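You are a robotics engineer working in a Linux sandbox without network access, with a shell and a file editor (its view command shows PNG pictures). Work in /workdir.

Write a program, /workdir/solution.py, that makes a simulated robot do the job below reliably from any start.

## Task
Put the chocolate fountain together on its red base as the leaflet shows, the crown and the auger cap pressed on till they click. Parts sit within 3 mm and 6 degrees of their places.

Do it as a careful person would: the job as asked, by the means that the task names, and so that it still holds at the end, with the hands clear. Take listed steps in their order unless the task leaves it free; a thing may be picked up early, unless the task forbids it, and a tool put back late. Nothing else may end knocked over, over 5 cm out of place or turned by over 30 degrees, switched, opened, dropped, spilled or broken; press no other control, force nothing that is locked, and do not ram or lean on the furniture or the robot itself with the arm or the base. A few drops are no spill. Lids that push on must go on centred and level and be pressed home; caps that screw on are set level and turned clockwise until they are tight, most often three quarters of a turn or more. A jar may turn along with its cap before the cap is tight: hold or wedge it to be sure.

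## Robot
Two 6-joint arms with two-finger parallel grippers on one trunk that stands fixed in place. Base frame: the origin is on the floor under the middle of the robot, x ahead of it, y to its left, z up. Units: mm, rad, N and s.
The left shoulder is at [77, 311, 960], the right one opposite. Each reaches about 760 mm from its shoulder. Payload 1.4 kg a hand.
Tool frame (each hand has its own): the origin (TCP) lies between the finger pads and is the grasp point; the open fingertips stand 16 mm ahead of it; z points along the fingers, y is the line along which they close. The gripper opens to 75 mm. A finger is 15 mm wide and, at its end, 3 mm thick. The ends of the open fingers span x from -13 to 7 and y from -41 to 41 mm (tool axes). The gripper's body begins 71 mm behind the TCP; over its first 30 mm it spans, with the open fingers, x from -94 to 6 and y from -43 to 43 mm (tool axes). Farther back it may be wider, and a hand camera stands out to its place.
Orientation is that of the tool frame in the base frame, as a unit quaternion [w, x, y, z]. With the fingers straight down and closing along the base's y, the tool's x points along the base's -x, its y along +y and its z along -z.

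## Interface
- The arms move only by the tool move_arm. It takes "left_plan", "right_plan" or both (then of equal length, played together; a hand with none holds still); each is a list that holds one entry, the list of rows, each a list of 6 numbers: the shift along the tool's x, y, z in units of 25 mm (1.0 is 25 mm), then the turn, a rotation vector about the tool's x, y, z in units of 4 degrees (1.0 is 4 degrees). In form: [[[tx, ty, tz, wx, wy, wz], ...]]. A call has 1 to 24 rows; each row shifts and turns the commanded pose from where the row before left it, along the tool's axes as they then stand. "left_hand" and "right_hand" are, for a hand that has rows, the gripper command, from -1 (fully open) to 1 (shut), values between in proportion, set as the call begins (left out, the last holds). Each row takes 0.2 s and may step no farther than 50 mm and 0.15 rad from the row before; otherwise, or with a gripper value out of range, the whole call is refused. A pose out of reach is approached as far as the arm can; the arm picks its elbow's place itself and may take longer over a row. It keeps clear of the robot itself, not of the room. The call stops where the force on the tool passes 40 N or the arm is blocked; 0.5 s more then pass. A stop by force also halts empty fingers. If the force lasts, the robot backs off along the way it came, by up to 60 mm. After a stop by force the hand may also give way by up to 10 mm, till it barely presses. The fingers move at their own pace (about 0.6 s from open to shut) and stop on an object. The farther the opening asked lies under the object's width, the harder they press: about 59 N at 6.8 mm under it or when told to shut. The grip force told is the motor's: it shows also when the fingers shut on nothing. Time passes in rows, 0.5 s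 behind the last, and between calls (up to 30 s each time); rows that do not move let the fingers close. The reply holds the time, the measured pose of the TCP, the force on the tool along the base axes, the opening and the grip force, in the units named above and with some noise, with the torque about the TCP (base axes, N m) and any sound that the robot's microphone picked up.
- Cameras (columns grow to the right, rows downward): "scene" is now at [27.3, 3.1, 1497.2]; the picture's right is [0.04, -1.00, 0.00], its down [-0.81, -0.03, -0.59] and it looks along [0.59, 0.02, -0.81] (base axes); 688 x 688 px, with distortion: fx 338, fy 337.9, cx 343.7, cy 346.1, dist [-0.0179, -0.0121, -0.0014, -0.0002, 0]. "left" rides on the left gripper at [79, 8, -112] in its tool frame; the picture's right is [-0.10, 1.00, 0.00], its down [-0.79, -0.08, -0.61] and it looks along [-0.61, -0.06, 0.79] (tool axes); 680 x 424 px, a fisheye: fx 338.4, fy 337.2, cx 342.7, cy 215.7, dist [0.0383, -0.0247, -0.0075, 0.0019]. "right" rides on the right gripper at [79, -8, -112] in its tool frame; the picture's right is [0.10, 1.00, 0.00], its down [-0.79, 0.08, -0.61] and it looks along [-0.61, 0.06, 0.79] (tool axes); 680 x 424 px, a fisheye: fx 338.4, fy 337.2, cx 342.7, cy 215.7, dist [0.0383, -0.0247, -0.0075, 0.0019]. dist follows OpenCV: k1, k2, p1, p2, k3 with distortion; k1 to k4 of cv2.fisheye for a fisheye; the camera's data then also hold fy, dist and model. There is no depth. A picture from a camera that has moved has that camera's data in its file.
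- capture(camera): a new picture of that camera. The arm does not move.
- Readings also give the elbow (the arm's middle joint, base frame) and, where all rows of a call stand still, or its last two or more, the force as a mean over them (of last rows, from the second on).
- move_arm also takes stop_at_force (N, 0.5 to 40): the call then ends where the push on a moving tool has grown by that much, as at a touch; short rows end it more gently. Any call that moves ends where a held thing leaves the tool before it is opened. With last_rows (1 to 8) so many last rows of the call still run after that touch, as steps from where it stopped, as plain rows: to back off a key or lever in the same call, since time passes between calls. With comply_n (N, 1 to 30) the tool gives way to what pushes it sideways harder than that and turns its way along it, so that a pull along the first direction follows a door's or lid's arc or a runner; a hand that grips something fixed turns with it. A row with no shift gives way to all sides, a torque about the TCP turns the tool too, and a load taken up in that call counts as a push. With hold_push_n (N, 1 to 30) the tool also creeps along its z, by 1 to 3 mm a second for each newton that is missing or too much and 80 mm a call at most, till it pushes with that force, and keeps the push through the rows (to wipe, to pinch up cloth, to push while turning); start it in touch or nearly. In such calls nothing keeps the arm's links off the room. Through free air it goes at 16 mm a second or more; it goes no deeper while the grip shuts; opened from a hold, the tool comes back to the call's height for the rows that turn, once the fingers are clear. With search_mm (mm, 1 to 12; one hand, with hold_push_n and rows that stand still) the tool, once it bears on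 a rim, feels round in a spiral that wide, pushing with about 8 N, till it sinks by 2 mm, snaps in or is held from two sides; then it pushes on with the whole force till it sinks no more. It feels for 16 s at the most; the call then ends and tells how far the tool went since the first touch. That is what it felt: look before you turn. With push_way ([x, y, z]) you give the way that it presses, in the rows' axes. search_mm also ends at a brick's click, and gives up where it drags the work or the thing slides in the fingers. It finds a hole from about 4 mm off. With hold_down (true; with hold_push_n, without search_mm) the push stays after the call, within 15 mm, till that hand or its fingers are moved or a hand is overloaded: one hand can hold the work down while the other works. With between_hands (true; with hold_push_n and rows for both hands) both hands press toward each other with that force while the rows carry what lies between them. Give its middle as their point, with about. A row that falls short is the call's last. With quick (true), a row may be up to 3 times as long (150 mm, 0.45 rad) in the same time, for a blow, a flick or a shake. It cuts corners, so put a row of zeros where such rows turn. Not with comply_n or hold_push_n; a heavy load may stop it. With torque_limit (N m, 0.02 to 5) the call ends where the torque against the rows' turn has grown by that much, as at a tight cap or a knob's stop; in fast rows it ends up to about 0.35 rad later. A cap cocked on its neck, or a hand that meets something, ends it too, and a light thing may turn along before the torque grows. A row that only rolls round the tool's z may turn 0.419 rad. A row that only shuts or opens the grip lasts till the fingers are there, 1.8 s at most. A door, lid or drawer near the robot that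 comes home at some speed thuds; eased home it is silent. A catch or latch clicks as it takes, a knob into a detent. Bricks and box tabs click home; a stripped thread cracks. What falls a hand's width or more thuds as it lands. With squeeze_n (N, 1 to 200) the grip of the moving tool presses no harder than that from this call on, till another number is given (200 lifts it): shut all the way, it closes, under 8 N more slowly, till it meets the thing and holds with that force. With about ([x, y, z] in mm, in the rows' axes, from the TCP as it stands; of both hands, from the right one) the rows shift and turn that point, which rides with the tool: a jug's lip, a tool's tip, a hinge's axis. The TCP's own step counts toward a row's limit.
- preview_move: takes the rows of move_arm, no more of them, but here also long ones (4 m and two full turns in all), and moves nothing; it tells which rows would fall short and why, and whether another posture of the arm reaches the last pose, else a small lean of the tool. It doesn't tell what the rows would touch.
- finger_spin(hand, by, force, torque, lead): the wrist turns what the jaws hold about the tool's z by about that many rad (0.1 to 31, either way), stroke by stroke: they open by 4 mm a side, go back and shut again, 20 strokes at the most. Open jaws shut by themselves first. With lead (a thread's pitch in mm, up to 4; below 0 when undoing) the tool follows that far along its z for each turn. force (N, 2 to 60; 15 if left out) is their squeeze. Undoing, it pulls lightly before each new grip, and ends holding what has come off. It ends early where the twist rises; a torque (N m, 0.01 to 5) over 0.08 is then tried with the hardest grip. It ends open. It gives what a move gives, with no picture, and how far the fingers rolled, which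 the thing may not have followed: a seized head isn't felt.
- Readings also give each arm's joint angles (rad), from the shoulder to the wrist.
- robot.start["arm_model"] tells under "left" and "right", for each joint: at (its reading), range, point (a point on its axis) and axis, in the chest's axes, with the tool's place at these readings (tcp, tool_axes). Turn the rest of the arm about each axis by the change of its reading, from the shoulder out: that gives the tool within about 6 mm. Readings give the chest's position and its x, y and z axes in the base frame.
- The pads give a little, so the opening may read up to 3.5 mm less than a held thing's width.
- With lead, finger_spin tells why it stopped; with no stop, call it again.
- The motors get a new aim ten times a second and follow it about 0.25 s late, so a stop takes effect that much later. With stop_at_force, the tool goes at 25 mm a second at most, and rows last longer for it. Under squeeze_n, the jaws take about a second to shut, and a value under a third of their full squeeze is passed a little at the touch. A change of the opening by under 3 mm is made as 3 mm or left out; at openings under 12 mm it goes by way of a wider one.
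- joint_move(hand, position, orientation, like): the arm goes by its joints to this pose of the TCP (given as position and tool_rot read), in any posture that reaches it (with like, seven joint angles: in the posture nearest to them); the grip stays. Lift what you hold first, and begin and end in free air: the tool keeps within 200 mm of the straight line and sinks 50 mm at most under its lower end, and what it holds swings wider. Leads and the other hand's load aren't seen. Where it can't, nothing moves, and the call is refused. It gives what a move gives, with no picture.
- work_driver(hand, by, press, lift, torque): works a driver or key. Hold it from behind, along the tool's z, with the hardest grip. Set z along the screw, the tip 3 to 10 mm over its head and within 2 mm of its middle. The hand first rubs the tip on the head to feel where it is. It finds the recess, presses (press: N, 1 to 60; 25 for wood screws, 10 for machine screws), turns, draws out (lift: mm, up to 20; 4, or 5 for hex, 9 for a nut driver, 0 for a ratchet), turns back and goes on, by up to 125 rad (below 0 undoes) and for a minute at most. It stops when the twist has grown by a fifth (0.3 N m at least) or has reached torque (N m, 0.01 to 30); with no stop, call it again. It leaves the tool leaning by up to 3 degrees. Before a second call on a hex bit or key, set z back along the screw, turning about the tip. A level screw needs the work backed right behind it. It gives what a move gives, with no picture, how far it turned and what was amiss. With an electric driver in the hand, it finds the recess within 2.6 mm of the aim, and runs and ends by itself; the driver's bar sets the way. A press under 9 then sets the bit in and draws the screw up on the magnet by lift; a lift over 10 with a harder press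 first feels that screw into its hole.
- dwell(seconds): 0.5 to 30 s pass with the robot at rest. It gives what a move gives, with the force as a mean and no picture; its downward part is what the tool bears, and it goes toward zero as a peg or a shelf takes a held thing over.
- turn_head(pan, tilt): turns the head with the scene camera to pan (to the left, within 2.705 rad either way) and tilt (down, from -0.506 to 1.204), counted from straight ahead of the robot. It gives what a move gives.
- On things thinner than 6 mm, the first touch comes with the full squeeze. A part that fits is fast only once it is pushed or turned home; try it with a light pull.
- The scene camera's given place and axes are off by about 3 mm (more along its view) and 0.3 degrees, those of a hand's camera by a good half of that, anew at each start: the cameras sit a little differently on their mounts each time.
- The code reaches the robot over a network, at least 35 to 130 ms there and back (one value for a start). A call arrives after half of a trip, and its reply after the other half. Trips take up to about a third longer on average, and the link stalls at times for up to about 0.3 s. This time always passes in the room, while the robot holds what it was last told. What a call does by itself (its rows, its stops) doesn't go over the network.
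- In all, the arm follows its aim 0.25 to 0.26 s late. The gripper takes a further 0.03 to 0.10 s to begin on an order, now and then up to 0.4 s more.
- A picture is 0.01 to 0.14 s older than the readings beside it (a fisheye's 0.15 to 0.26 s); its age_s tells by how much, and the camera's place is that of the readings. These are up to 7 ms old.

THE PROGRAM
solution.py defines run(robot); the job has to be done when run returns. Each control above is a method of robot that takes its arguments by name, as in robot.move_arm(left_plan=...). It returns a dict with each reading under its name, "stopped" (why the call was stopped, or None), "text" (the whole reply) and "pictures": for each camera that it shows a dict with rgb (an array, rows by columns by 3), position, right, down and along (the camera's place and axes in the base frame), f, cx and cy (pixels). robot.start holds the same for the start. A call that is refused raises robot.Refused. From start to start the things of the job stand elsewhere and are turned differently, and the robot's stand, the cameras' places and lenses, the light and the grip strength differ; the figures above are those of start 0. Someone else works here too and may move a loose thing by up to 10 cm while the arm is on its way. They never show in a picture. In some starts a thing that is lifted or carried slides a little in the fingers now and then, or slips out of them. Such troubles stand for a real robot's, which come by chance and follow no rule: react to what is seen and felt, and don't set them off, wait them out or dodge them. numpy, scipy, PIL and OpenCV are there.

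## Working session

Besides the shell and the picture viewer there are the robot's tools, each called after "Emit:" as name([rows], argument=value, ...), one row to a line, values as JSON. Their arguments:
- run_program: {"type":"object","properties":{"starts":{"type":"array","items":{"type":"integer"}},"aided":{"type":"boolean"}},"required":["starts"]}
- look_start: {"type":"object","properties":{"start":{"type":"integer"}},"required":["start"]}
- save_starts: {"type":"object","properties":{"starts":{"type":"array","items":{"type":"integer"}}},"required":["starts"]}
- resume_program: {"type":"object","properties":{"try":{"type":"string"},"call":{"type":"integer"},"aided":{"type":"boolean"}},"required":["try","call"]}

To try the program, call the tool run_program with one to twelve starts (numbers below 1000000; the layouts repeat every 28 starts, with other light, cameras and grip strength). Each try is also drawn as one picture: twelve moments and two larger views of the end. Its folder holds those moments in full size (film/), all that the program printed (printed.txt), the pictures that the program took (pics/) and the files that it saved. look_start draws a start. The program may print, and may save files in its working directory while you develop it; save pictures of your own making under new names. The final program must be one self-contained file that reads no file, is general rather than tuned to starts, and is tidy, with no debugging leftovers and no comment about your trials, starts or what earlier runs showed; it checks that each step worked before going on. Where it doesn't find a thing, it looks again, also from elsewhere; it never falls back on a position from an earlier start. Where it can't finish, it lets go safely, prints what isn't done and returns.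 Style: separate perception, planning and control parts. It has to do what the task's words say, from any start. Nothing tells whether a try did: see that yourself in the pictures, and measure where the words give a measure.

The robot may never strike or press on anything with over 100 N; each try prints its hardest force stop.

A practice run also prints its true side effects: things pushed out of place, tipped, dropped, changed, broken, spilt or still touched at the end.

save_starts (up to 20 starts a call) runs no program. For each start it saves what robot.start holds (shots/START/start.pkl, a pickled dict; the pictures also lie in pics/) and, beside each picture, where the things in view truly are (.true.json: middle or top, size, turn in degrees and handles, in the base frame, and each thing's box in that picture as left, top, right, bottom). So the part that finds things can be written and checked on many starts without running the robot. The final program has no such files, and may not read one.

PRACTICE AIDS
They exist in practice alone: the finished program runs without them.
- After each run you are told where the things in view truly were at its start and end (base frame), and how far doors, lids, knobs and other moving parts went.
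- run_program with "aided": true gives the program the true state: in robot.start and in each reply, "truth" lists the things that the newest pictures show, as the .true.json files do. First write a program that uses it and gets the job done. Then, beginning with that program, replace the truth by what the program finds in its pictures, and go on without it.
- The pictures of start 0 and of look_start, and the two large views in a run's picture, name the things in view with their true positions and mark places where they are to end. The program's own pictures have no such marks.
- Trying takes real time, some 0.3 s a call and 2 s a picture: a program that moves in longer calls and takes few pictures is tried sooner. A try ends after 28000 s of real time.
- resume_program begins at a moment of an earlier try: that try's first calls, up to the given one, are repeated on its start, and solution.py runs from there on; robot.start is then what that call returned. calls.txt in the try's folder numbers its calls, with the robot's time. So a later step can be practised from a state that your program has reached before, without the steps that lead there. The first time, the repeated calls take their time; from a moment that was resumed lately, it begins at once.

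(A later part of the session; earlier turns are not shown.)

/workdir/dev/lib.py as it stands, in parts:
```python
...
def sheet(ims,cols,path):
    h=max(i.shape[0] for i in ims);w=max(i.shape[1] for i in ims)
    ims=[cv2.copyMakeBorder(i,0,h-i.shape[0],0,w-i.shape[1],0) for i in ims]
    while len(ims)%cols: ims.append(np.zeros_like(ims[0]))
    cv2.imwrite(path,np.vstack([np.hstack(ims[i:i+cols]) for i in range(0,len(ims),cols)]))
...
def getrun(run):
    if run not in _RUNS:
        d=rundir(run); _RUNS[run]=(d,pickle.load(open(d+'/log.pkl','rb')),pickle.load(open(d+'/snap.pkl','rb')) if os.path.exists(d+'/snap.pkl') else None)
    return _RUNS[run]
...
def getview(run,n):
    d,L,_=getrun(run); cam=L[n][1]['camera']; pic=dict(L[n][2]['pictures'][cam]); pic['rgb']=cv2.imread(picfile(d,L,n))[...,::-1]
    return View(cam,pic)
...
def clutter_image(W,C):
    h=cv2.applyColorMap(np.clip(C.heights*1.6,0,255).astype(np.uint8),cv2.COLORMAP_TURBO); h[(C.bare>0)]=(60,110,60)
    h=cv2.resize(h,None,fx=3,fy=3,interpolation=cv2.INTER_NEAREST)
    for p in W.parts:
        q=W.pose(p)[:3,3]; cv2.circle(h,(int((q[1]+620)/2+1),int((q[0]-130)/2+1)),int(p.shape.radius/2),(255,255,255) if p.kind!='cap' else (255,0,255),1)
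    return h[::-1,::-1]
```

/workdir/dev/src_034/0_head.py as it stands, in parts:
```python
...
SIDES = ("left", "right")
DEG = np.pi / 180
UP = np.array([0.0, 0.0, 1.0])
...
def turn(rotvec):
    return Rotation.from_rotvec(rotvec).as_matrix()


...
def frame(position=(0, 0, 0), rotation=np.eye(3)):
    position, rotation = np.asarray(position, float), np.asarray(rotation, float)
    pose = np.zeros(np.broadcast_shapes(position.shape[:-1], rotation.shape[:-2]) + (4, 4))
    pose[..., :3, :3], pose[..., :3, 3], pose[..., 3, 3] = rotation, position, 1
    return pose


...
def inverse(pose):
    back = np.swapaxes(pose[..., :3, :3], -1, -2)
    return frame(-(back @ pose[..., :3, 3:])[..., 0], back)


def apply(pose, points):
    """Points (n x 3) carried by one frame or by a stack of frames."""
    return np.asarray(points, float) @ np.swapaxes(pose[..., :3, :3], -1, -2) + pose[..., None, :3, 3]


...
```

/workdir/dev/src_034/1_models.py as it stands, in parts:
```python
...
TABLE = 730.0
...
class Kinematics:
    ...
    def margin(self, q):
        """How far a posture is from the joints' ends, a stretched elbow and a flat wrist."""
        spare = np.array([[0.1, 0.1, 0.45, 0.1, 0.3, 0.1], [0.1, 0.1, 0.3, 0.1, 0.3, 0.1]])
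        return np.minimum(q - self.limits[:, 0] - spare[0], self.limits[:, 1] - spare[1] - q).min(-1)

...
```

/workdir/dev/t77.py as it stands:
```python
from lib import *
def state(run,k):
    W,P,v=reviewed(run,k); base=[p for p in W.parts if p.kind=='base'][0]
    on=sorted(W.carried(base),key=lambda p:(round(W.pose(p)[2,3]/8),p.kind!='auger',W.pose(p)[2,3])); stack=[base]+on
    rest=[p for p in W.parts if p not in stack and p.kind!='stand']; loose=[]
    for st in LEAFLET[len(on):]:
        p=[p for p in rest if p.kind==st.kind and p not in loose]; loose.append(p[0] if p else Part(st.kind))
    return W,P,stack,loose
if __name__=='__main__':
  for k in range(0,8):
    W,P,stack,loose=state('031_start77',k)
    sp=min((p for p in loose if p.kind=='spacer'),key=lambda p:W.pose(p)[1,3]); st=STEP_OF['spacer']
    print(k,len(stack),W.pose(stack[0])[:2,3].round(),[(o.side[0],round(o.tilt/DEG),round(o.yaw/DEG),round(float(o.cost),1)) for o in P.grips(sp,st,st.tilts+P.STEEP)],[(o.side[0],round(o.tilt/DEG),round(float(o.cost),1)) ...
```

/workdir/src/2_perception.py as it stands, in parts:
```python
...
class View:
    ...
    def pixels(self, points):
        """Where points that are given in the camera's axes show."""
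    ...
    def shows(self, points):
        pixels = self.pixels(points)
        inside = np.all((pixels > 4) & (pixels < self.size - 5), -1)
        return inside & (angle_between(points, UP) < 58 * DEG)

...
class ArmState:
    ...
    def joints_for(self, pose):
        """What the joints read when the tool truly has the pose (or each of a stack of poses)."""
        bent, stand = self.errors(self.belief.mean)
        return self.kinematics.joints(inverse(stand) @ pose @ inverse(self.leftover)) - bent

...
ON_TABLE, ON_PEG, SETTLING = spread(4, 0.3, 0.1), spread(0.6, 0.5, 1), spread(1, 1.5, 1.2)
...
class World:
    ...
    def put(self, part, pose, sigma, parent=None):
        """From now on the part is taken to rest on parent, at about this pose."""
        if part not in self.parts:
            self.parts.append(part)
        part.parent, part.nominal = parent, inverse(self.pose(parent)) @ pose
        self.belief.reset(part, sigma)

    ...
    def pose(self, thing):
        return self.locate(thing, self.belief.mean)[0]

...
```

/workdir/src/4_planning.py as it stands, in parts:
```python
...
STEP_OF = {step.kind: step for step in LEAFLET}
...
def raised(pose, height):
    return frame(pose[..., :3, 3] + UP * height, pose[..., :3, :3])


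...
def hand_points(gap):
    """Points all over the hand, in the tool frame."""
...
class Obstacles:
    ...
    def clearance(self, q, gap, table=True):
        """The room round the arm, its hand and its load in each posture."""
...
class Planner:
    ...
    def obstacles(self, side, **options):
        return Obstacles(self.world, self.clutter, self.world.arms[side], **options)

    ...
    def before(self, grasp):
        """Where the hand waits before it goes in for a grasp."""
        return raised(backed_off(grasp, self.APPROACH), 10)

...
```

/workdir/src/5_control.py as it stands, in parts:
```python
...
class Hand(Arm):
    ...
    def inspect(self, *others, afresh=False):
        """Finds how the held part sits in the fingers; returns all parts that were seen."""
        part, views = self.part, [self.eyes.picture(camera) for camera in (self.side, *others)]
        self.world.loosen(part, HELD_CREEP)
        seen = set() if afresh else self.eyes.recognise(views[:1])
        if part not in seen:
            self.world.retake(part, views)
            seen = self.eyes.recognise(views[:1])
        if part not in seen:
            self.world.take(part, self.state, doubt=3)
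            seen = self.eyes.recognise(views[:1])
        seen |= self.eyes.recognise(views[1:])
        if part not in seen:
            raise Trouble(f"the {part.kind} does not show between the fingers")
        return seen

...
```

```bash
cd /workdir; cat dev/t_sim.py; cat dev/wrap.py; ls runs/037_start78 runs/037_start74; cat runs/037_start78/printed.txt | tail -20; cat runs/037_start74/printed.txt | tail -20
```

```text
"planner-only run of the whole job with one thing moved; prints dead ends"
from t77 import *
from multiprocessing import Pool
def free_spot(W,P,part,rng,stack):
    home=W.pose(part); foot=W.pose(stack[0])[:3,3]; W.put(part,frame([0,2000,730]),ON_TABLE)
    for _ in range(300):
        a=rng.uniform(0,7); spot=home[:3,3]+rng.uniform(30,100)*np.array([np.cos(a),np.sin(a),0])
        if min(W.room(spot),P.clutter.free_round(spot),np.linalg.norm((spot-foot)[:2])-80 if len(stack)>1 else 999)>part.shape.radius+8: return spot
    return home[:3,3]
def sim(a):
    run,seed,what=a; rng=np.random.default_rng(seed); W,P,stack,loose=state(run,0); base=stack[0]; log=[]; attempt=0; moved=False; worst=0
    if what=='base': W.put(base,frame(free_spot(W,P,base,rng,stack)),ON_TABLE); moved=True
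    when=rng.choice([0,2,3,4,5,6,7,8,9])
    while loose and attempt<9:
        t=next(P.next_transfers(loose,stack,attempt<4),None)
        if t is None: break
        if not moved and len(stack)-1>=when and t.part.kind!='auger':
            W.put(t.part,frame(free_spot(W,P,t.part,rng,stack)),ON_TABLE); moved=True; attempt+=1; log.append('moved '+t.part.kind); continue
        worst=max(worst,t.cost)
        if t.stopover is not None: W.put(t.part,frame(t.stopover),ON_TABLE); attempt+=1; log.append('R'+t.part.kind[:3]); continue
        W.put(t.part,raised(W.pose(base),LEAFLET[len(stack)-1].seat),ON_TABLE,base); stack.append(t.part); loose[loose.index(t.part)]=loose[0]; del loose[0]; attempt=0
    foot=W.pose(base)[:3,3]
    return a,len(loose),log,round(worst,1),foot[:2].round(),[(p.kind,(W.pose(p)[:2,3]-foot[:2]).round()) for p in loose[:1]]
if __name__=='__main__':
    runs=sorted(os.path.basename(d) for d in glob.glob('/workdir/runs/026*')+glob.glob('/workdir/runs/031*')+glob.glob('/workdir/runs/032*')+glob.glob('/workdir/runs/033*') if '026_start56' not in d)
    runs=list({int(r[-2:])%28:r for r in runs}.values()); n=0; bad=0; print(len(runs))
    with Pool(2,maxtasksperchild=4) as p:
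        for r in p.imap_unordered(sim,[(run,s*100+i,sys.argv[1]) for s in range(int(sys.argv[2]),int(sys.argv[3])) for i,run in enumerate(runs)]):
            n+=1; bad+=r[1]>0
            if r[1] or len(r[2])>4: print(*r,flush=True)
    print('dead ends',bad,'of',n)


# ---- dev only: record and trace
import pickle as _pk, time as _tm, traceback as _tb, os as _os
np.set_printoptions(suppress=True,precision=1,linewidth=220)
_T=[None]; _CNT=[0]
def trace(*a):
    print('[%d]'%_CNT[0],*a,file=_T[0],flush=True)
class _Rec:
    def __init__(s,r):
        s._r=r; s.start=r.start; s.Refused=r.Refused; s.log=[('start',{},{k:v for k,v in r.start.items()})]
    def __getattr__(s,name):
        f=getattr(s._r,name)
        def g(**kw):
            _CNT[0]+=1
            rep=f(**kw); d={k:v for k,v in rep.items() if k!='pictures'}
            d['pictures']={c:{k:v for k,v in p.items() if k!='rgb'} for c,p in (rep.get('pictures') or {}).items()}
            s.log.append((name,kw,d))
            extra=[l for l in rep['text'].split('\n') if not l.startswith(('left_','right_','time','chest','head','left j','right j','taken','every row'))]
            if extra or rep.get('stopped'): trace('   !!',name,rep.get('stopped'),extra)
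            return rep
        return g
def _hook(cls,name,before=None,after=None):
    f=getattr(cls,name,None)
    if f is None: return
    def g(self,*a,**k):
        if before: before(self,*a,**k)
        try: r=f(self,*a,**k)
        except Trouble as e:
            if not getattr(e,'seen',0): trace('TROUBLE in',name,':',e); e.seen=1
            raise
        except Exception as e:
            if not getattr(e,'seen',0): trace(_tb.format_exc()); print('BUG',repr(e)); e.seen=1
            raise
        if after: after(self,r,*a,**k)
        return r
    setattr(cls,name,g)
def _short(k): return {'large tier':'lar','medium tier':'med','small tier':'sml','basin':'bsn','stand':'stn'}.get(k,k[:3])
_FOCUS=set(); _ALL=[True]
def _obs(w,r,view): trace('   see',view.camera[:2],' '.join('%s%s:%.0f%s'%('' if f.good else '!',_short(p.kind),100*f.quality,'/s%.0f'%f.surprise if f.surprise>8 else '') for p,f in r.items() if _ALL[0] or view.camera=='scene' or p.kind in _FOCUS))
def _v(x,n=1): return ','.join('%.*f'%(n,v) for v in x)
def _lead(h): return (h.state.kinematics.tool(h.state.q+h.lead)-h.state.kinematics.tool(h.state.q))[:3,3]
def _steer(h,r,line,drop,*a):
    seen=inverse(line())@h.world.pose(h.part)
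    trace('  steer %.1f h=%.1f off %s ln %s stall %.1f lead %s F %s'%(drop,seen[2,3],_v(seen[:2,3]),_v(seen[:2,2]/DEG),h.stall,_v(_lead(h)),_v(h.state.force,0)))
def _insp(h,r,*a,**kw):
    k=h.world.held(h.part); trace('  held',_v(np.r_[k[:3,3],np.arctan2(-k[0,2],-k[2,2])/DEG]),'gap',h.state.gap,'at',_v(h.world.pose(h.part)[:3,3]))
def _shift(h,r,*a):
    if h.state.push or _PR[0]: trace('  push',h.state.push,'part',_v(h.world.pose(h.part)[:3,3]),'ln',_v(h.world.pose(h.part)[:2,2]/DEG),'lead',_v(_lead(h)),'F',_v(h.state.force))
_PR=[0]
def _focus(*kinds): _FOCUS.clear(); _FOCUS.update(kinds); _ALL[0]=False
def _stack(A,*a,**k):
    W=A.world
    trace('STACK base',_v(W.pose(A.base)[:3,3]),*['| %s %s %.1f'%(_short(p.kind),_v((inverse(A.plumb())@W.pose(p))[:3,3]),angle_between(W.pose(p)[:3,2],UP)/DEG) for p in A.stack[1:][-3:]],'t=%.0f'%(_tm.time()-_T0[0]))
_SNAP={}; _T0=[0]; _LAST={}
def _snap(w,view):
    key=lambda t: t if t is None or isinstance(t,str) else t.side if isinstance(t,ArmState) else id(t)
    _SNAP.setdefault(view.n,dict(camera=view.camera,mean=w.belief.mean.copy(),cov=w.belief.cov.astype(np.float64),blocks={key(k):v for k,v in w.belief.blocks.items()},
        parts=[(id(p),p.kind,p.nominal.copy(),key(p.parent)) for p in w.parts],arms={s:{k:getattr(a,k) for k in('q','lag','weight','levers','push','leftover','gap','force')} for s,a in w.arms.items()}))
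def _review(A,r,*a):
    new=[p for p in A.world.carried(None) if np.linalg.norm(A.world.pose(p)[:3,3]-_LAST.get(p,0))>4]
    _LAST.update({p:A.world.pose(p)[:3,3] for p in new})
    if new: trace('FOUND',*['%s %s'%(_short(p.kind),_v(A.world.pose(p)[:3,3],0)) for p in new])
    _SNAP['review',_CNT[0]]=A.planner.clutter.heights.astype(np.int16)
    class V: n='after%d'%_CNT[0]; camera=''
    _snap(A.world,V); _SNAP[V.n]['taken']=np.packbits(A.planner.clutter.taken)
def install():
    _hook(ArmState,'read',after=lambda s,r,rep:setattr(s,'force',np.array(rep[s.side+'_force'])))
    _hook(Clutter,'__init__',after=lambda s,r,c,h,*a:setattr(s,'heights',h))
    _hook(Eyes,'picture',after=lambda s,r,c:setattr(r,'n',_CNT[0]))
    _hook(World,'observe',before=_snap,after=_obs)
    _hook(Arm,'travel',after=lambda s,r,*a,**k: trace(' travel',s.side,_v(s.pose[:3,3],0),'yaw %.0f tilt %.0f'%(heading(s.pose)/DEG,angle_between(s.pose[:3,2],-UP)/DEG)))
    _hook(Arm,'grip',after=lambda s,r,o,**k: trace(' grip',s.side,o,'gap',s.state.gap,'at',_v(s.pose[:3,3]),'lead',_v(_lead(s))))
    for n in ('reach','send','park'): _hook(Arm,n)
    _hook(Arm,'shift',after=_shift); _hook(Arm,'press',before=lambda *a:_PR.__setitem__(0,1),after=lambda *a:_PR.__setitem__(0,0))
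    _hook(Hand,'steer',after=_steer); _hook(Hand,'inspect',after=_insp); _hook(Hand,'aim_at')
    _hook(Assembly,'review',before=lambda *a,**k:_ALL.__setitem__(0,True),after=_review)
    _hook(Hand,'pick',before=lambda h,t:_focus(t.part.kind) or trace('PICK',t.part.kind,_v(h.world.pose(t.part)[:3,3],0),t.side,'tilt %.0f yaw %.0f cost %.1f'%(t.tilt/DEG,t.yaw/DEG,t.cost),'' if t.stopover is None else 'RELAY to '+_v(t.stopover,0)))
    _hook(Assembly,'mount',before=lambda A,h:_focus(A.step.kind,*A.step.gates) or trace('MOUNT',A.step.kind),after=_stack)
    _hook(Assembly,'set_down',before=lambda *a:trace('SETDOWN')); _hook(Assembly,'advance'); _hook(Assembly,'withdraw',before=lambda A,h:trace('WITHDRAW',h.side,h.state.gap))
    _hook(Assembly,'shows_after_release',after=lambda A,r,p:(r and (p in A.stack or A.in_place(p))) or trace('NOT SEEN SEATED',r)); _hook(World,'follow',after=lambda w,r,*a:trace('NOT THERE, follow',r))
    _hook(Assembly,'lower',before=lambda *a:trace('LOWER')); _hook(Hand,'thread',after=lambda A,r,*a:trace(' threaded'))
    _hook(Hand,'rock',after=_steer); _hook(Hand,'close_on',before=lambda h,p,*a: isinstance(p.parent,Part) and p.kind=='cap' and trace('REGRIP',_v((h.world.pose(p)-h.world.pose(p.parent))[:2,3])))
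    _hook(Hand,'sink',after=lambda A,r,*a:trace(' sunk',r))
_run=run
def run(robot):
    _T[0]=open('trace.txt','w'); install(); rec=_Rec(robot); _T0[0]=_tm.time()
    try: (_DEV or _run)(rec)
    except Exception: print(_tb.format_exc()[-300:]); trace(_tb.format_exc())
    finally:
        _pk.dump(rec.log,open('log.pkl','wb')); _pk.dump(_SNAP,open('snap.pkl','wb')); print('wall %.0f cpu %.0f'%(_tm.time()-_T0[0],_tm.process_time()))
_DEV=None
runs/037_start74:
calls.txt
film
film.png
log.pkl
pics
printed.txt
snap.pkl
solution.py
trace.txt

runs/037_start78:
calls.txt
film
film.png
log.pkl
pics
printed.txt
snap.pkl
solution.py
trace.txt
Trouble: drop lar
Trouble: the large tier is not where it was
Trouble: drop med
Trouble: drop sma
Trouble: drop cro
Trouble: the cap is not where it was
Trouble: the cap is out of reach
Trouble: the cap is out of reach
Trouble: the cap is out of reach
Trouble: the cap is out of reach
Trouble: the cap is out of reach
Trouble: the cap is out of reach
Trouble: the cap is out of reach
Trouble: the cap is out of reach
Not mounted: cap
wall 1497 cpu 115
Trouble: drop lar
Trouble: the left arm stopped short: stopped in row 7 (left hand): the held thing left the tool; the commanded pose is now the measured one
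Trouble: drop med
Trouble: the medium tier is not where it was
Trouble: drop sma
Trouble: drop cro
Trouble: the cap is not where it was
Trouble: cannot find: cap
Trouble: cannot find: cap
Trouble: cannot find: cap
Trouble: cannot find: cap
Trouble: cannot find: cap
Trouble: cannot find: cap
Trouble: cannot find: cap
Trouble: cannot find: cap
Not mounted: cap
wall 1874 cpu 165
```

```bash
cd /workdir; grep -nE "PICK|FOUND|TROUBLE|STACK" runs/037_start74/trace.txt | tail -22 | cut -c1-200; echo; grep -nE "PICK|FOUND|TROUBLE|STACK" runs/037_start78/trace.txt | tail -22 | cut -c1-200; ls runs/037_start74/pics | tail -8; cat dev/lib.py
```

```text
455:[628] PICK small tier 279,-177,730 left tilt 50 yaw -66 cost 1.0 
463:[657] DROP FOUND small tier row 6 of 19 371,-122,832
464:[657] TROUBLE in send : drop sma
471:[662] FOUND sml 379,-100,730
472:[662] PICK small tier 379,-100,730 right tilt 45 yaw 48 cost 1.1 
511:[716] STACK base 437.0,64.5,729.9 | med 0.6,0.6,137.3 0.2 | spa 0.6,0.3,164.6 0.3 | sml 0.6,0.2,168.6 0.4 t=1296
515:[721] PICK crown 271,-74,730 left tilt 50 yaw -84 cost 0.4 
523:[750] DROP FOUND crown row 4 of 16 303,-46,825
524:[750] TROUBLE in send : drop cro
531:[755] FOUND cro 304,-48,730
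532:[755] PICK crown 304,-48,730 right tilt 50 yaw 84 cost 0.9 
579:[815] STACK base 437.1,64.5,729.9 | spa 0.7,0.3,164.6 0.2 | sml 1.0,0.4,168.6 0.5 | cro 0.4,-0.1,196.7 0.6 t=1484
583:[820] PICK cap 363,-163,730 left tilt 48 yaw -54 cost 0.4 
587:[824] TROUBLE in aim_at : the cap is not where it was
611:[856] TROUBLE in review : cannot find: cap
634:[887] TROUBLE in review : cannot find: cap
657:[916] TROUBLE in review : cannot find: cap
680:[945] TROUBLE in review : cannot find: cap
703:[976] TROUBLE in review : cannot find: cap
726:[1005] TROUBLE in review : cannot find: cap
749:[1034] TROUBLE in review : cannot find: cap
772:[1065] TROUBLE in review : cannot find: cap

421:[581] DROP FOUND small tier on crown 323,-159,778 r 42
422:[581] TROUBLE in mount : drop sma
429:[587] FOUND sml 321,-170,745
430:[587] PICK small tier 321,-170,745 right tilt 50 yaw 0 cost 0.6 
471:[642] STACK base 419.0,45.6,729.9 | med -0.3,0.0,137.6 0.2 | spa 0.5,-0.9,164.8 0.3 | sml 0.2,0.6,168.9 0.2 t=1216
475:[647] PICK crown 283,-168,730 left tilt 50 yaw -78 cost 0.2 
483:[676] DROP FOUND crown row 3 of 16 308,-155,800
484:[676] TROUBLE in send : drop cro
491:[681] FOUND cro 310,-164,730
492:[681] PICK crown 310,-164,730 left tilt 54 yaw -60 cost 0.6 
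546:[749] STACK base 418.9,45.6,729.9 | spa 0.2,-0.3,164.8 0.5 | sml -0.1,1.3,169.0 0.2 | cro -0.4,0.3,196.9 0.2 t=1421
550:[754] PICK cap 560,76,730 left tilt 48 yaw -54 cost 4.1 
554:[757] TROUBLE in aim_at : the cap is not where it was
569:[775] FOUND cap 515,38,730
570:[775] TROUBLE in advance : the cap is out of reach
574:[776] TROUBLE in advance : the cap is out of reach
578:[777] TROUBLE in advance : the cap is out of reach
582:[778] TROUBLE in advance : the cap is out of reach
586:[779] TROUBLE in advance : the cap is out of reach
590:[780] TROUBLE in advance : the cap is out of reach
594:[781] TROUBLE in advance : the cap is out of reach
598:[782] TROUBLE in advance : the cap is out of reach
990_right.json
990_right.png
993_right.json
993_right.png
996_scene.json
996_scene.png
999_left.json
999_left.png
import glob,pickle,time,json,os,sys
for _f in sorted(glob.glob('/workdir/src/[0-8]_*.py')): exec(compile(open(_f).read(),_f,'exec'))
_ci=Clutter.__init__
def _ci2(s,c,h,*a): _ci(s,c,h,*a); s.heights=h
Clutter.__init__=_ci2
np.set_printoptions(suppress=True,precision=2,linewidth=200)
NAMES={'fountain base':'base','fountain basin':'basin','fountain auger':'auger','fountain tower':'tower','large tier':'large tier','medium tier':'medium tier','small tier':'small tier','tier spacer':'spacer','fountain crown':'crown','auger cap':'cap'}
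def truth_parts(things):
    out=[]
    for t in things:
        if t['name'] in NAMES:
            out.append((NAMES[t['name']],np.array([t['centre'][0],t['centre'][1],t['foot_top_z'][0]])))
            if t['name']=='fountain auger': out.append(('stand',np.array([t['centre'][0],t['centre'][1],730.])))
    return out
def overlay(world,view,fits=None,k=2,dots=True):
    im=cv2.resize((255*(view.rgb[...,::-1]/255.)**0.85).astype(np.uint8),None,fx=k,fy=k,interpolation=cv2.INTER_CUBIC)
    hidden=world.hider(world.pose(view)[:3,3]); labels=[]
    for p in world.parts:
        P,_=world.lines(view,p,hidden)
        if not len(P): continue
        uv=view.pixels(apply(inverse(world.pose(view))@world.pose(p),P)); f=(fits or {}).get(p)
        col=(0,255,255) if f is None else (255,0,255) if f.good else (0,0,255)
        if dots:
            for u in uv: cv2.circle(im,tuple(np.round(((u+.5)*k-.5)*8).astype(int)),5,col,-1,cv2.LINE_AA,3)
        if f: labels.append((uv.mean(0)*k,'%.2f'%f.quality))
    if view.fisheye: im=np.ascontiguousarray(im[::-1,::-1])
    for u,t in labels:
        if view.fisheye: u=np.array(im.shape[1::-1])-u
        cv2.putText(im,t,tuple(u.astype(int)),0,0.45,(255,0,0),1,cv2.LINE_AA)
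    return im
def sheet(ims,cols,path):
    h=max(i.shape[0] for i in ims);w=max(i.shape[1] for i in ims)
    ims=[cv2.copyMakeBorder(i,0,h-i.shape[0],0,w-i.shape[1],0) for i in ims]
    while len(ims)%cols: ims.append(np.zeros_like(ims[0]))
    cv2.imwrite(path,np.vstack([np.hstack(ims[i:i+cols]) for i in range(0,len(ims),cols)]))
_RUNS={}
def rundir(run):
    g=sorted(glob.glob('/workdir/runs/%s*'%run)); return g[0]
def getrun(run):
    if run not in _RUNS:
        d=rundir(run); _RUNS[run]=(d,pickle.load(open(d+'/log.pkl','rb')),pickle.load(open(d+'/snap.pkl','rb')) if os.path.exists(d+'/snap.pkl') else None)
    return _RUNS[run]
def picfile(d,L,n):
    F=sorted((f for f in glob.glob(d+'/pics/*.png') if int(os.path.basename(f).split('_')[0])>0),key=lambda f:int(os.path.basename(f).split('_')[0]))
    return F[sum(1 for e in L[:n] if e[0]=='capture')]
def getview(run,n):
    d,L,_=getrun(run); cam=L[n][1]['camera']; pic=dict(L[n][2]['pictures'][cam]); pic['rgb']=cv2.imread(picfile(d,L,n))[...,::-1]
    return View(cam,pic)
def load(run,n,key=None):
    "world as it was just before the picture of call n was fitted"
    d,L,S=getrun(run); s=S[key or n]; W=World(L[0][2]); parts={i:Part(k,nom) for i,k,nom,_ in s['parts']}
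    for i,k,nom,par in s['parts']: parts[i].parent=None if par is None else W.arms[par] if par in SIDES else parts[par]
    W.parts=list(parts.values()); W.belief.mean,W.belief.cov=s['mean'].copy(),s['cov'].copy(); W.belief.blocks={parts.get(k,k):v for k,v in s['blocks'].items()}
    for sd,a in s['arms'].items(): W.arms[sd].__dict__.update(a)
    v=getview(run,n); W.read_view(v)
    return W,v
def crop_to(W,v,im,kind,k,size):
    p=[p for p in W.parts if p.kind==kind]; p=max(p,key=lambda p:(p.parent is not None,-np.linalg.norm(W.pose(p)[:3,3]-W.pose(v)[:3,3])))
    u=v.pixels(apply(inverse(W.pose(v))@W.pose(p),[[0,0,p.shape.height/2]]))[0]*k
    if v.fisheye: u=np.array(im.shape[1::-1])-u
    return cv2.getRectSubPix(im,size,tuple(map(float,u)))
def reviewed(run,k=0):
    "world, planner and scene view after the k-th review"
    d,L,S=getrun(run); key=sorted(n for n in S if isinstance(n,tuple))[k]
    n=max(n for n in S if isinstance(n,int) and n<=key[1] and S[n]['camera']=='scene')
    if 'after%d'%key[1] in S:
        W,v=load(run,n,'after%d'%key[1]); P=Planner(W); C=Survey(W,v).clutter()
        C.taken=np.unpackbits(S['after%d'%key[1]]['taken'])[:C.taken.size].reshape(C.taken.shape)>0
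        P.clutter=Survey(W,v).clutter(C); return W,P,v
    W,v=load(run,n)
    if k==0:
        W=load(run,max(n for n in S if isinstance(n,int) and n<=key[1]))[0]
    W.observe(v); P=Planner(W); P.clutter=Survey(W,v).clutter(); return W,P,v
def clutter_image(W,C):
    h=cv2.applyColorMap(np.clip(C.heights*1.6,0,255).astype(np.uint8),cv2.COLORMAP_TURBO); h[(C.bare>0)]=(60,110,60)
    h=cv2.resize(h,None,fx=3,fy=3,interpolation=cv2.INTER_NEAREST)
    for p in W.parts:
        q=W.pose(p)[:3,3]; cv2.circle(h,(int((q[1]+620)/2+1),int((q[0]-130)/2+1)),int(p.shape.radius/2),(255,255,255) if p.kind!='cap' else (255,0,255),1)
    return h[::-1,::-1]
```

View /workdir/runs/037_start74/film.png

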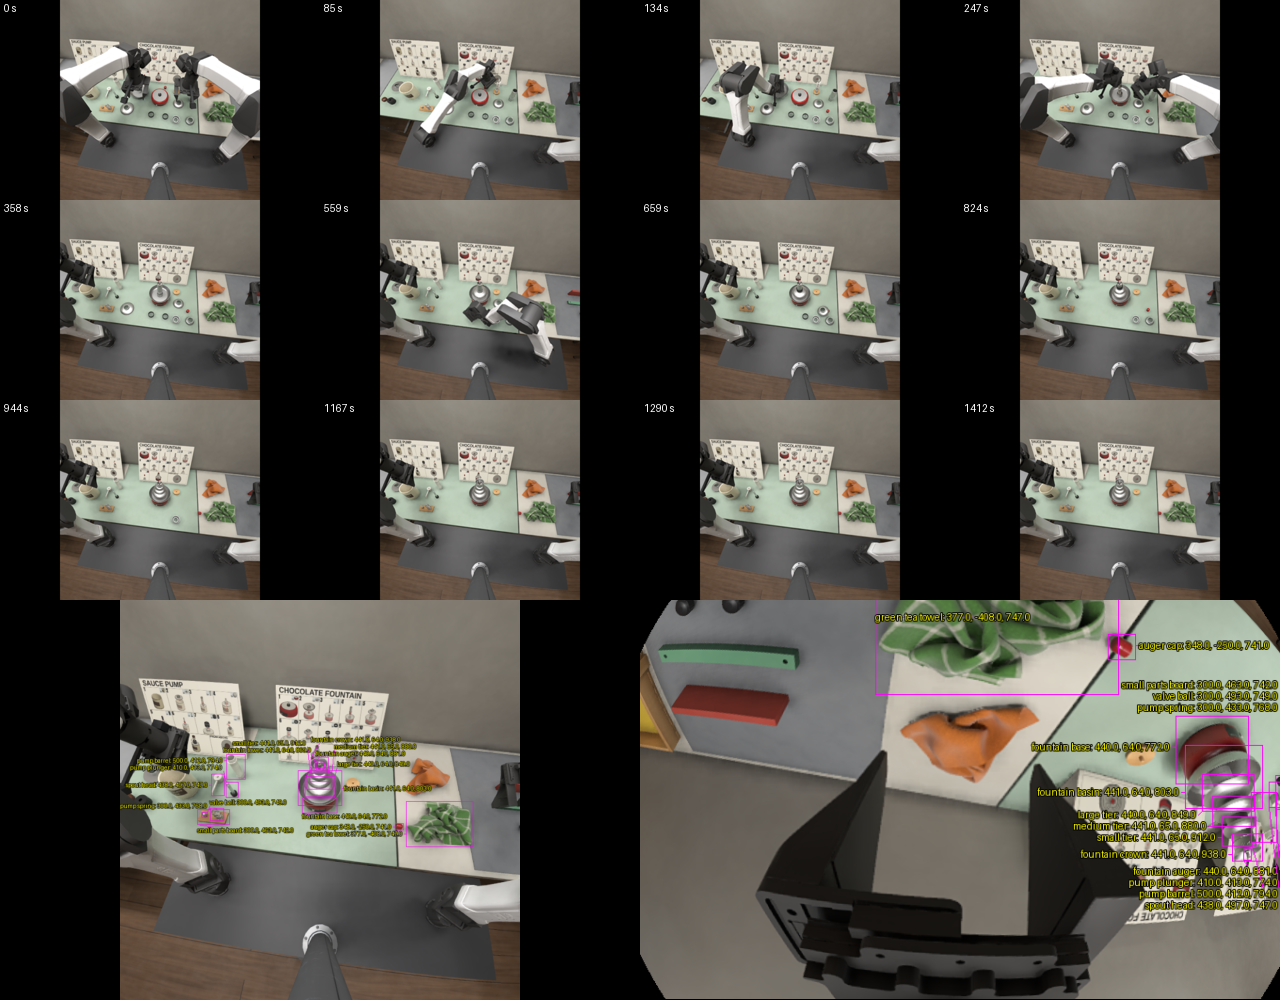

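```bash
cd /workdir/dev; export OMP_NUM_THREADS=1 OPENBLAS_NUM_THREADS=1; cat > t_c74.py <<'E'
from t77 import *
run='037_start74'; d,L,S=getrun(run)
ims=[]
for n,e in enumerate(L):
    if e[0]=='capture' and 715<n<890:
        v=getview(run,n); p=apply(inverse(v.given),[[348,-250,741],[363,-163,741]]); 
        if not v.shows(p).all(): continue
        u=v.pixels(p); sc=np.linalg.norm(p[0])
        im=cv2.getRectSubPix(v.rgb[...,::-1].astype(np.uint8),(int(60000/sc),)*2,tuple(map(float,u.mean(0))))
        im=cv2.resize(im,(300,300),interpolation=cv2.INTER_CUBIC)
        if v.fisheye: im=np.ascontiguousarray(im[::-1,::-1])
        cv2.putText(im,'%d %s'%(n,v.camera),(2,14),0,.5,(255,0,0),1); ims.append(im)
print(len(ims)); sheet(ims[:16],4,'a.png')
for n,e in enumerate(L):
    if e[0]=='capture' and 715<n<890:
        t=[t for t in e[2].get('truth',[]) if t['name']=='auger cap']
        if t: print(n,t[0]['centre'],t[0].get('size'),t[0].get('foot_top_z'))
E
python3 t_c74.py | tail -30
```

```text
786 [348.0, -250.0, 741.0] [22.0, 22.0, 25.0] [726.0, 757.0]
789 [348.0, -250.0, 741.0] [22.0, 22.0, 25.0] [726.0, 757.0]
790 [348.0, -250.0, 741.0] [22.0, 22.0, 25.0] [726.0, 757.0]
805 [348.0, -250.0, 741.0] [22.0, 22.0, 25.0] [726.0, 757.0]
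806 [348.0, -250.0, 741.0] [22.0, 22.0, 25.0] [726.0, 757.0]
810 [348.0, -250.0, 741.0] [22.0, 22.0, 25.0] [726.0, 757.0]
811 [348.0, -250.0, 741.0] [22.0, 22.0, 25.0] [726.0, 757.0]
814 [348.0, -250.0, 741.0] [22.0, 22.0, 25.0] [726.0, 757.0]
815 [348.0, -250.0, 741.0] [22.0, 22.0, 25.0] [726.0, 757.0]
820 [348.0, -250.0, 741.0] [22.0, 22.0, 25.0] [726.0, 757.0]
824 [348.0, -250.0, 741.0] [22.0, 22.0, 25.0] [726.0, 757.0]
828 [348.0, -250.0, 741.0] [22.0, 22.0, 25.0] [726.0, 757.0]
831 [348.0, -250.0, 741.0] [22.0, 22.0, 25.0] [726.0, 757.0]
834 [348.0, -250.0, 741.0] [22.0, 22.0, 25.0] [726.0, 757.0]
837 [348.0, -250.0, 741.0] [22.0, 22.0, 25.0] [726.0, 757.0]
840 [348.0, -250.0, 741.0] [22.0, 22.0, 25.0] [726.0, 757.0]
845 [348.0, -250.0, 741.0] [22.0, 22.0, 25.0] [726.0, 757.0]
848 [348.0, -250.0, 741.0] [22.0, 22.0, 25.0] [726.0, 757.0]
851 [348.0, -250.0, 741.0] [22.0, 22.0, 25.0] [726.0, 757.0]
854 [348.0, -250.0, 741.0] [22.0, 22.0, 25.0] [726.0, 757.0]
857 [348.0, -250.0, 741.0] [22.0, 22.0, 25.0] [726.0, 757.0]
860 [348.0, -250.0, 741.0] [22.0, 22.0, 25.0] [726.0, 757.0]
864 [348.0, -250.0, 741.0] [22.0, 22.0, 25.0] [726.0, 757.0]
867 [348.0, -250.0, 741.0] [22.0, 22.0, 25.0] [726.0, 757.0]
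871 [348.0, -250.0, 741.0] [22.0, 22.0, 25.0] [726.0, 757.0]
876 [348.0, -250.0, 741.0] [22.0, 22.0, 25.0] [726.0, 757.0]
879 [348.0, -250.0, 741.0] [22.0, 22.0, 25.0] [726.0, 757.0]
882 [348.0, -250.0, 741.0] [22.0, 22.0, 25.0] [726.0, 757.0]
885 [348.0, -250.0, 741.0] [22.0, 22.0, 25.0] [726.0, 757.0]
888 [348.0, -250.0, 741.0] [22.0, 22.0, 25.0] [726.0, 757.0]
```

View /workdir/dev/a.png

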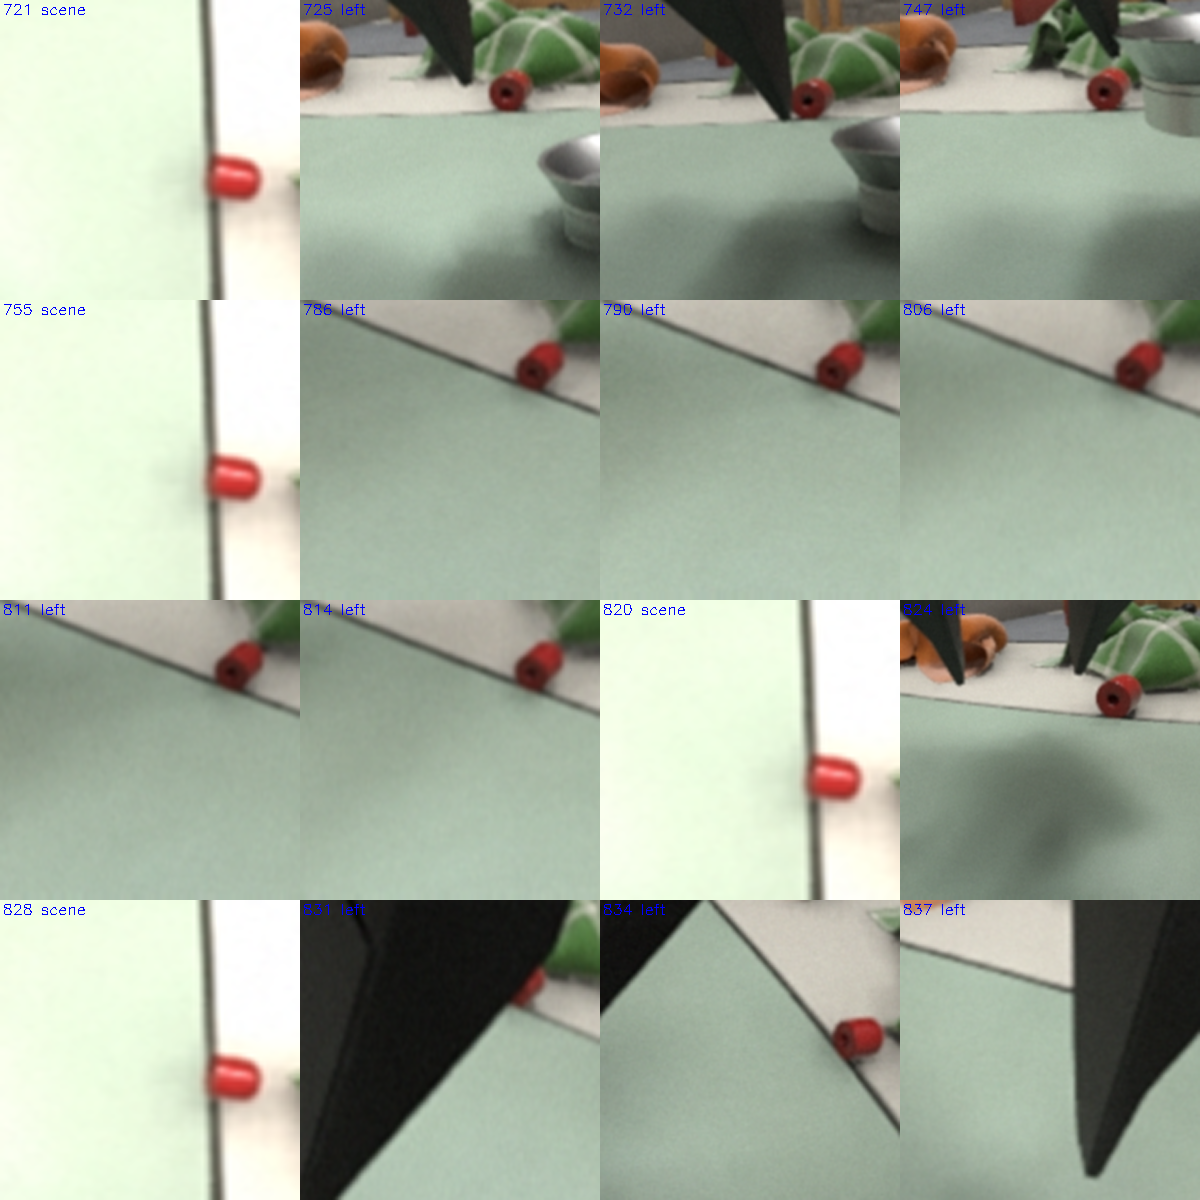

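```bash
cd /workdir; for d in runs/0{1,2,3}*; do f=$d/trace.txt; [ -f $f ] || continue; grep -q "DROP FOUND" $f && continue; awk -v D=$(basename $d) '/PICK/{p=$0} /steer|travel|grip|held/{last=$0} /held thing left/{ if(!(p in s)){s[p]=1; split(p,a," "); print D, substr(p,index(p,"PICK")+5,34), "|", substr(last,1,70)} }' $f; done | cut -c1-150 | tail -70
```

```text
013_start48 large tier 249,231,730 right tilt  | [279]    !! move_arm stopped in row 5 (right hand): the held thing lef
014_start48 crown 303,-160,731 left tilt 50 ya | [554]    !! move_arm stopped in row 5 (left hand): the held thing left
018_start46 crown 275,-70,730 left tilt 50 yaw | [604]    !! move_arm stopped in row 4 (left hand): the held thing left
018_start47 medium tier 500,-113,730 right til | [385]    !! move_arm stopped in row 5 (right hand): the held thing lef
020_start30 medium tier 523,-71,730 right tilt | [386]    !! move_arm stopped in row 4 (right hand): the held thing lef
020_start34 small tier 466,-338,730 right tilt | [529]    !! move_arm stopped in row 4 (right hand): the held thing lef
020_start34 small tier 463,-345,730 right tilt | [561]    !! move_arm stopped in row 9 (right hand): the held thing lef
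020_start46 large tier 321,311,730 right tilt  | [296]    !! move_arm stopped in row 4 (right hand): the held thing lef
020_start46 small tier 284,-173,730 left tilt  | [605]    !! move_arm stopped in row 8 (left hand): the held thing left
026_start61 medium tier 532,-86,730 right tilt | [391]    !! move_arm stopped in row 9 (right hand): the held thing lef
032_start75 medium tier 492,-106,730 right til | [381]    !! move_arm stopped in row 4 (right hand): the held thing lef
033_start86 large tier 351,285,730 right tilt  | [264]    !! move_arm stopped in row 8 (right hand): the held thing lef
033_start86 medium tier 522,-71,730 right tilt | [425]    !! move_arm stopped in row 4 (right hand): the held thing lef
033_start86 small tier 344,-183,730 left tilt  | [582]    !! move_arm stopped in row 4 (left hand): the held thing left
033_start90 small tier 473,-340,730 right tilt | [496]    !! move_arm stopped in row 5 (right hand): the held thing lef
033_start94 small tier 379,-264,730 left tilt  | [528]    !! move_arm stopped in row 4 (left hand): the held thing left
```

```bash
cd /workdir; for d in runs/0{1,2,3}*; do f=$d/printed.txt; [ -f $f ] || continue; grep -q "Trouble: drop" $f && continue; echo "$(basename $d) $(grep -E 'not where it was|does not show|slid|missed' $f | sed 's/Trouble: the //; s/ is not where it was/~/; s/ does not show between the fingers/?/' | tr '\n' ';' | cut -c1-80)"; done | awk 'NF>1' | tail -60; ls runs | wc -l
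```

```text
013_start48 fountain~;
014_start29 crown~;
014_start32 crown~;
014_start39 tower?;tower?;tower?;tower?;
014_start48 crown?;
014_start49 crown~;fingers missed the auger;
015_start30 medium tier~;
015_start33 basin~;
015_start34 basin~;
015_start39 tower has slid in the fingers;
015_start41 spacer~;
018_start37 tower has slid in the fingers;
018_start49 crown~;
018_start53 crown~;
020_start34 spacer~;cap~;
020_start46 basin~;
026_start55 basin~;
026_start58 fountain~;
026_start63 spacer~;
031_start72 crown~;
032_start70 basin~;
032_start79 medium tier~;
033_start86 cap~;
033_start87 cap~;
033_start88 spacer~;
033_start89 basin~;
033_start92 spacer~;
033_start94 basin~;
033_start95 spacer~;
034_start109 tower~;
146
```

```bash
cd /workdir/dev; export OMP_NUM_THREADS=1 OPENBLAS_NUM_THREADS=1; cat > t_roll.py <<'E'
from t77 import *
run='037_start78'; d,L,S=getrun(run); K=sorted(n for n in S if isinstance(n,tuple)); k=[i for i,n in enumerate(K) if n[1]>=775][0]
W,P,stack,loose=state(run,k); cap=loose[0]; st=STEP_OF['cap']; foot=W.pose(stack[0])[:3,3]; print(cap.kind,W.pose(cap)[:3,3],foot)
cv2.imwrite('a.png',clutter_image(W,P.clutter))
def grasp(yaw,tilt,roll):
    g=st.grasp(yaw,tilt); ahead=np.stack([np.cos(yaw),np.sin(yaw),0*yaw],-1); h=st.grip
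    lift=st.opening/2*abs(np.sin(roll))*0.8
    return frame(UP*(h+lift),turn(ahead*roll))@frame(-UP*h)@g
for dist,ang in ((96,-5),(90,0),(105,0),(115,0),(90,30),(90,-30)):
  W.put(cap,frame(foot+dist*np.array([np.cos(ang*DEG),np.sin(ang*DEG),0])),ON_TABLE); print('==',dist,ang)
  for side in SIDES:
    a=W.arms[side]; O=P.obstacles(side,ignore=[cap])
    for roll in (0,15,25,35):
        out=[]
        for tilt in (55,48,36,20,0,-18):
            best=(-99,0)
            for sgn in (1,-1):
                g=W.pose(cap)@grasp(P.YAWS,tilt*DEG,sgn*roll*DEG); tools=np.stack([P.before(g),g,raised(g,10)],1); q=a.joints_for(tools)
                ok=(np.nan_to_num(a.kinematics.margin(q),nan=-1).min(-1)>0)&(apply(tools,hand_points(38))[...,2].min((-2,-1))>TABLE)
                if ok.any():
                    c=O.clearance(q[ok],st.opening,False).min(-1); best=max(best,(c.max(),P.YAWS[ok][c.argmax()]/DEG))
            out.append('%d:%d@%d'%(tilt,*best))
        print(side[0],roll,*out)
E
python3 t_roll.py
```

```text
cap [515.32  38.4  730.01] [418.78  45.62 729.96]
== 96 -5
l 0 55:-11@-102 48:-12@-108 36:-13@-108 20:-13@-36 0:-13@78 -18:-12@72
l 15 55:-99@0 48:-5@-90 36:-11@-78 20:-7@-24 0:-11@29 -18:-9@48
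l 25 55:-99@0 48:-4@-78 36:-8@-66 20:-4@-42 0:-8@6 -18:-10@36
l 35 55:-99@0 48:-4@-66 36:-5@-54 20:-1@-29 0:1@0 -18:-4@24
r 0 55:-10@102 48:-10@102 36:-13@84 20:-14@36 0:-99@0 -18:-10@-78
r 15 55:-99@0 48:-3@84 36:-9@72 20:-6@12 0:-12@-54 -18:-9@-59
r 25 55:-99@0 48:2@78 36:-6@59 20:-4@12 0:-6@-12 -18:-3@-36
r 35 55:-99@0 48:2@66 36:0@54 20:0@29 0:5@-6 -18:0@-29
== 90 0
l 0 55:-12@-108 48:-14@-108 36:-14@-108 20:-14@-108 0:-13@72 -18:-12@72
l 15 55:-99@0 48:-8@-90 36:-10@-84 20:-9@-12 0:-13@48 -18:-12@54
l 25 55:-99@0 48:-6@-78 36:-10@-66 20:-6@-24 0:-2@0 -18:-7@29
l 35 55:-99@0 48:-2@-72 36:-5@-59 20:-3@-36 0:5@0 -18:-2@24
r 0 55:-13@102 48:-14@84 36:-14@102 20:-19@42 0:-99@0 -18:-13@-78
r 15 55:-99@0 48:-9@84 36:-12@72 20:-9@12 0:-14@-54 -18:-11@-59
r 25 55:-99@0 48:-5@78 36:-11@59 20:-6@12 0:-8@-12 -18:-8@-36
r 35 55:-99@0 48:-1@72 36:-6@54 20:-4@29 0:2@-6 -18:-4@-29
== 105 0
l 0 55:-5@-102 48:-8@-102 36:-10@-96 20:-7@24 0:-12@84 -18:-9@78
l 15 55:-99@0 48:0@-84 36:-2@-78 20:-4@-36 0:-10@48 -18:-2@54
l 25 55:-99@0 48:0@-72 36:0@-66 20:0@-24 0:-4@6 -18:-3@36
l 35 55:-99@0 48:3@-66 36:0@-48 20:1@-18 0:1@6 -18:-3@29
r 0 55:-5@102 48:-8@102 36:-10@96 20:-99@0 0:-99@0 -18:-10@-84
r 15 55:-99@0 48:1@84 36:-9@66 20:-3@24 0:-10@-48 -18:-3@-59
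r 25 55:-99@0 48:1@72 36:-5@54 20:0@24 0:-10@-18 -18:-6@-42
r 35 55:-99@0 48:3@66 36:0@48 20:3@24 0:-3@-12 -18:-3@-29
== 115 0
l 0 55:1@-102 48:0@-102 36:-3@-102 20:-5@-36 0:-99@0 -18:0@78
l 15 55:-99@0 48:8@-84 36:0@-72 20:0@-29 0:-5@48 -18:-2@66
l 25 55:-99@0 48:8@-72 36:3@-59 20:-2@-18 0:-4@12 -18:-3@42
l 35 55:-99@0 48:0@-48 36:1@-36 20:-1@-12 0:-2@12 -18:-3@29
r 0 55:1@102 48:-2@96 36:-5@90 20:-99@0 0:-99@0 -18:-99@0
r 15 55:-99@0 48:5@78 36:-4@59 20:-7@12 0:-6@-54 -18:1@-59
r 25 55:-99@0 48:9@72 36:1@54 20:1@18 0:-11@-24 -18:-6@-48
r 35 55:-99@0 48:1@48 36:1@36 20:-1@18 0:-1@-12 -18:-3@-36
== 90 30
l 0 55:-3@-108 48:-9@-108 36:-12@-114 20:-13@-90 0:-6@59 -18:2@72
l 15 55:-99@0 48:-4@-90 36:-7@-84 20:-9@-66 0:0@6 -18:2@36
l 25 55:-99@0 48:0@-78 36:0@-72 20:-3@-54 0:3@12 -18:13@29
l 35 55:-99@0 48:3@-54 36:3@-54 20:1@-42 0:5@24 -18:16@29
r 0 55:-16@108 48:-19@102 36:-19@96 20:-99@0 0:-99@0 -18:-99@0
r 15 55:-99@0 48:-14@84 36:-14@66 20:-18@18 0:-20@-48 -18:-18@-54
r 25 55:-99@0 48:-14@72 36:-14@59 20:-13@24 0:-15@-24 -18:-19@-42
r 35 55:-99@0 48:-13@66 36:-11@54 20:-12@29 0:-16@-6 -18:-16@-29
== 90 -30
l 0 55:-16@-108 48:-16@-108 36:-15@-108 20:-14@36 0:-14@78 -18:-14@72
l 15 55:-99@0 48:-14@-90 36:-13@-84 20:-9@-42 0:-12@18 -18:-14@42
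l 25 55:-99@0 48:-13@12 36:-12@-66 20:-7@-42 0:-13@0 -18:-15@36
l 35 55:-99@0 48:-14@-72 36:-10@-59 20:-8@-36 0:-11@0 -18:-15@24
r 0 55:-2@108 48:-7@108 36:-13@114 20:-14@96 0:-10@-72 -18:2@-72
r 15 55:-99@0 48:-2@90 36:-7@84 20:-9@-18 0:0@-12 -18:1@-42
r 25 55:-99@0 48:1@84 36:0@72 20:-4@48 0:4@-12 -18:15@-29
r 35 55:-99@0 48:3@54 36:3@54 20:3@42 0:6@-24 -18:16@-29
```

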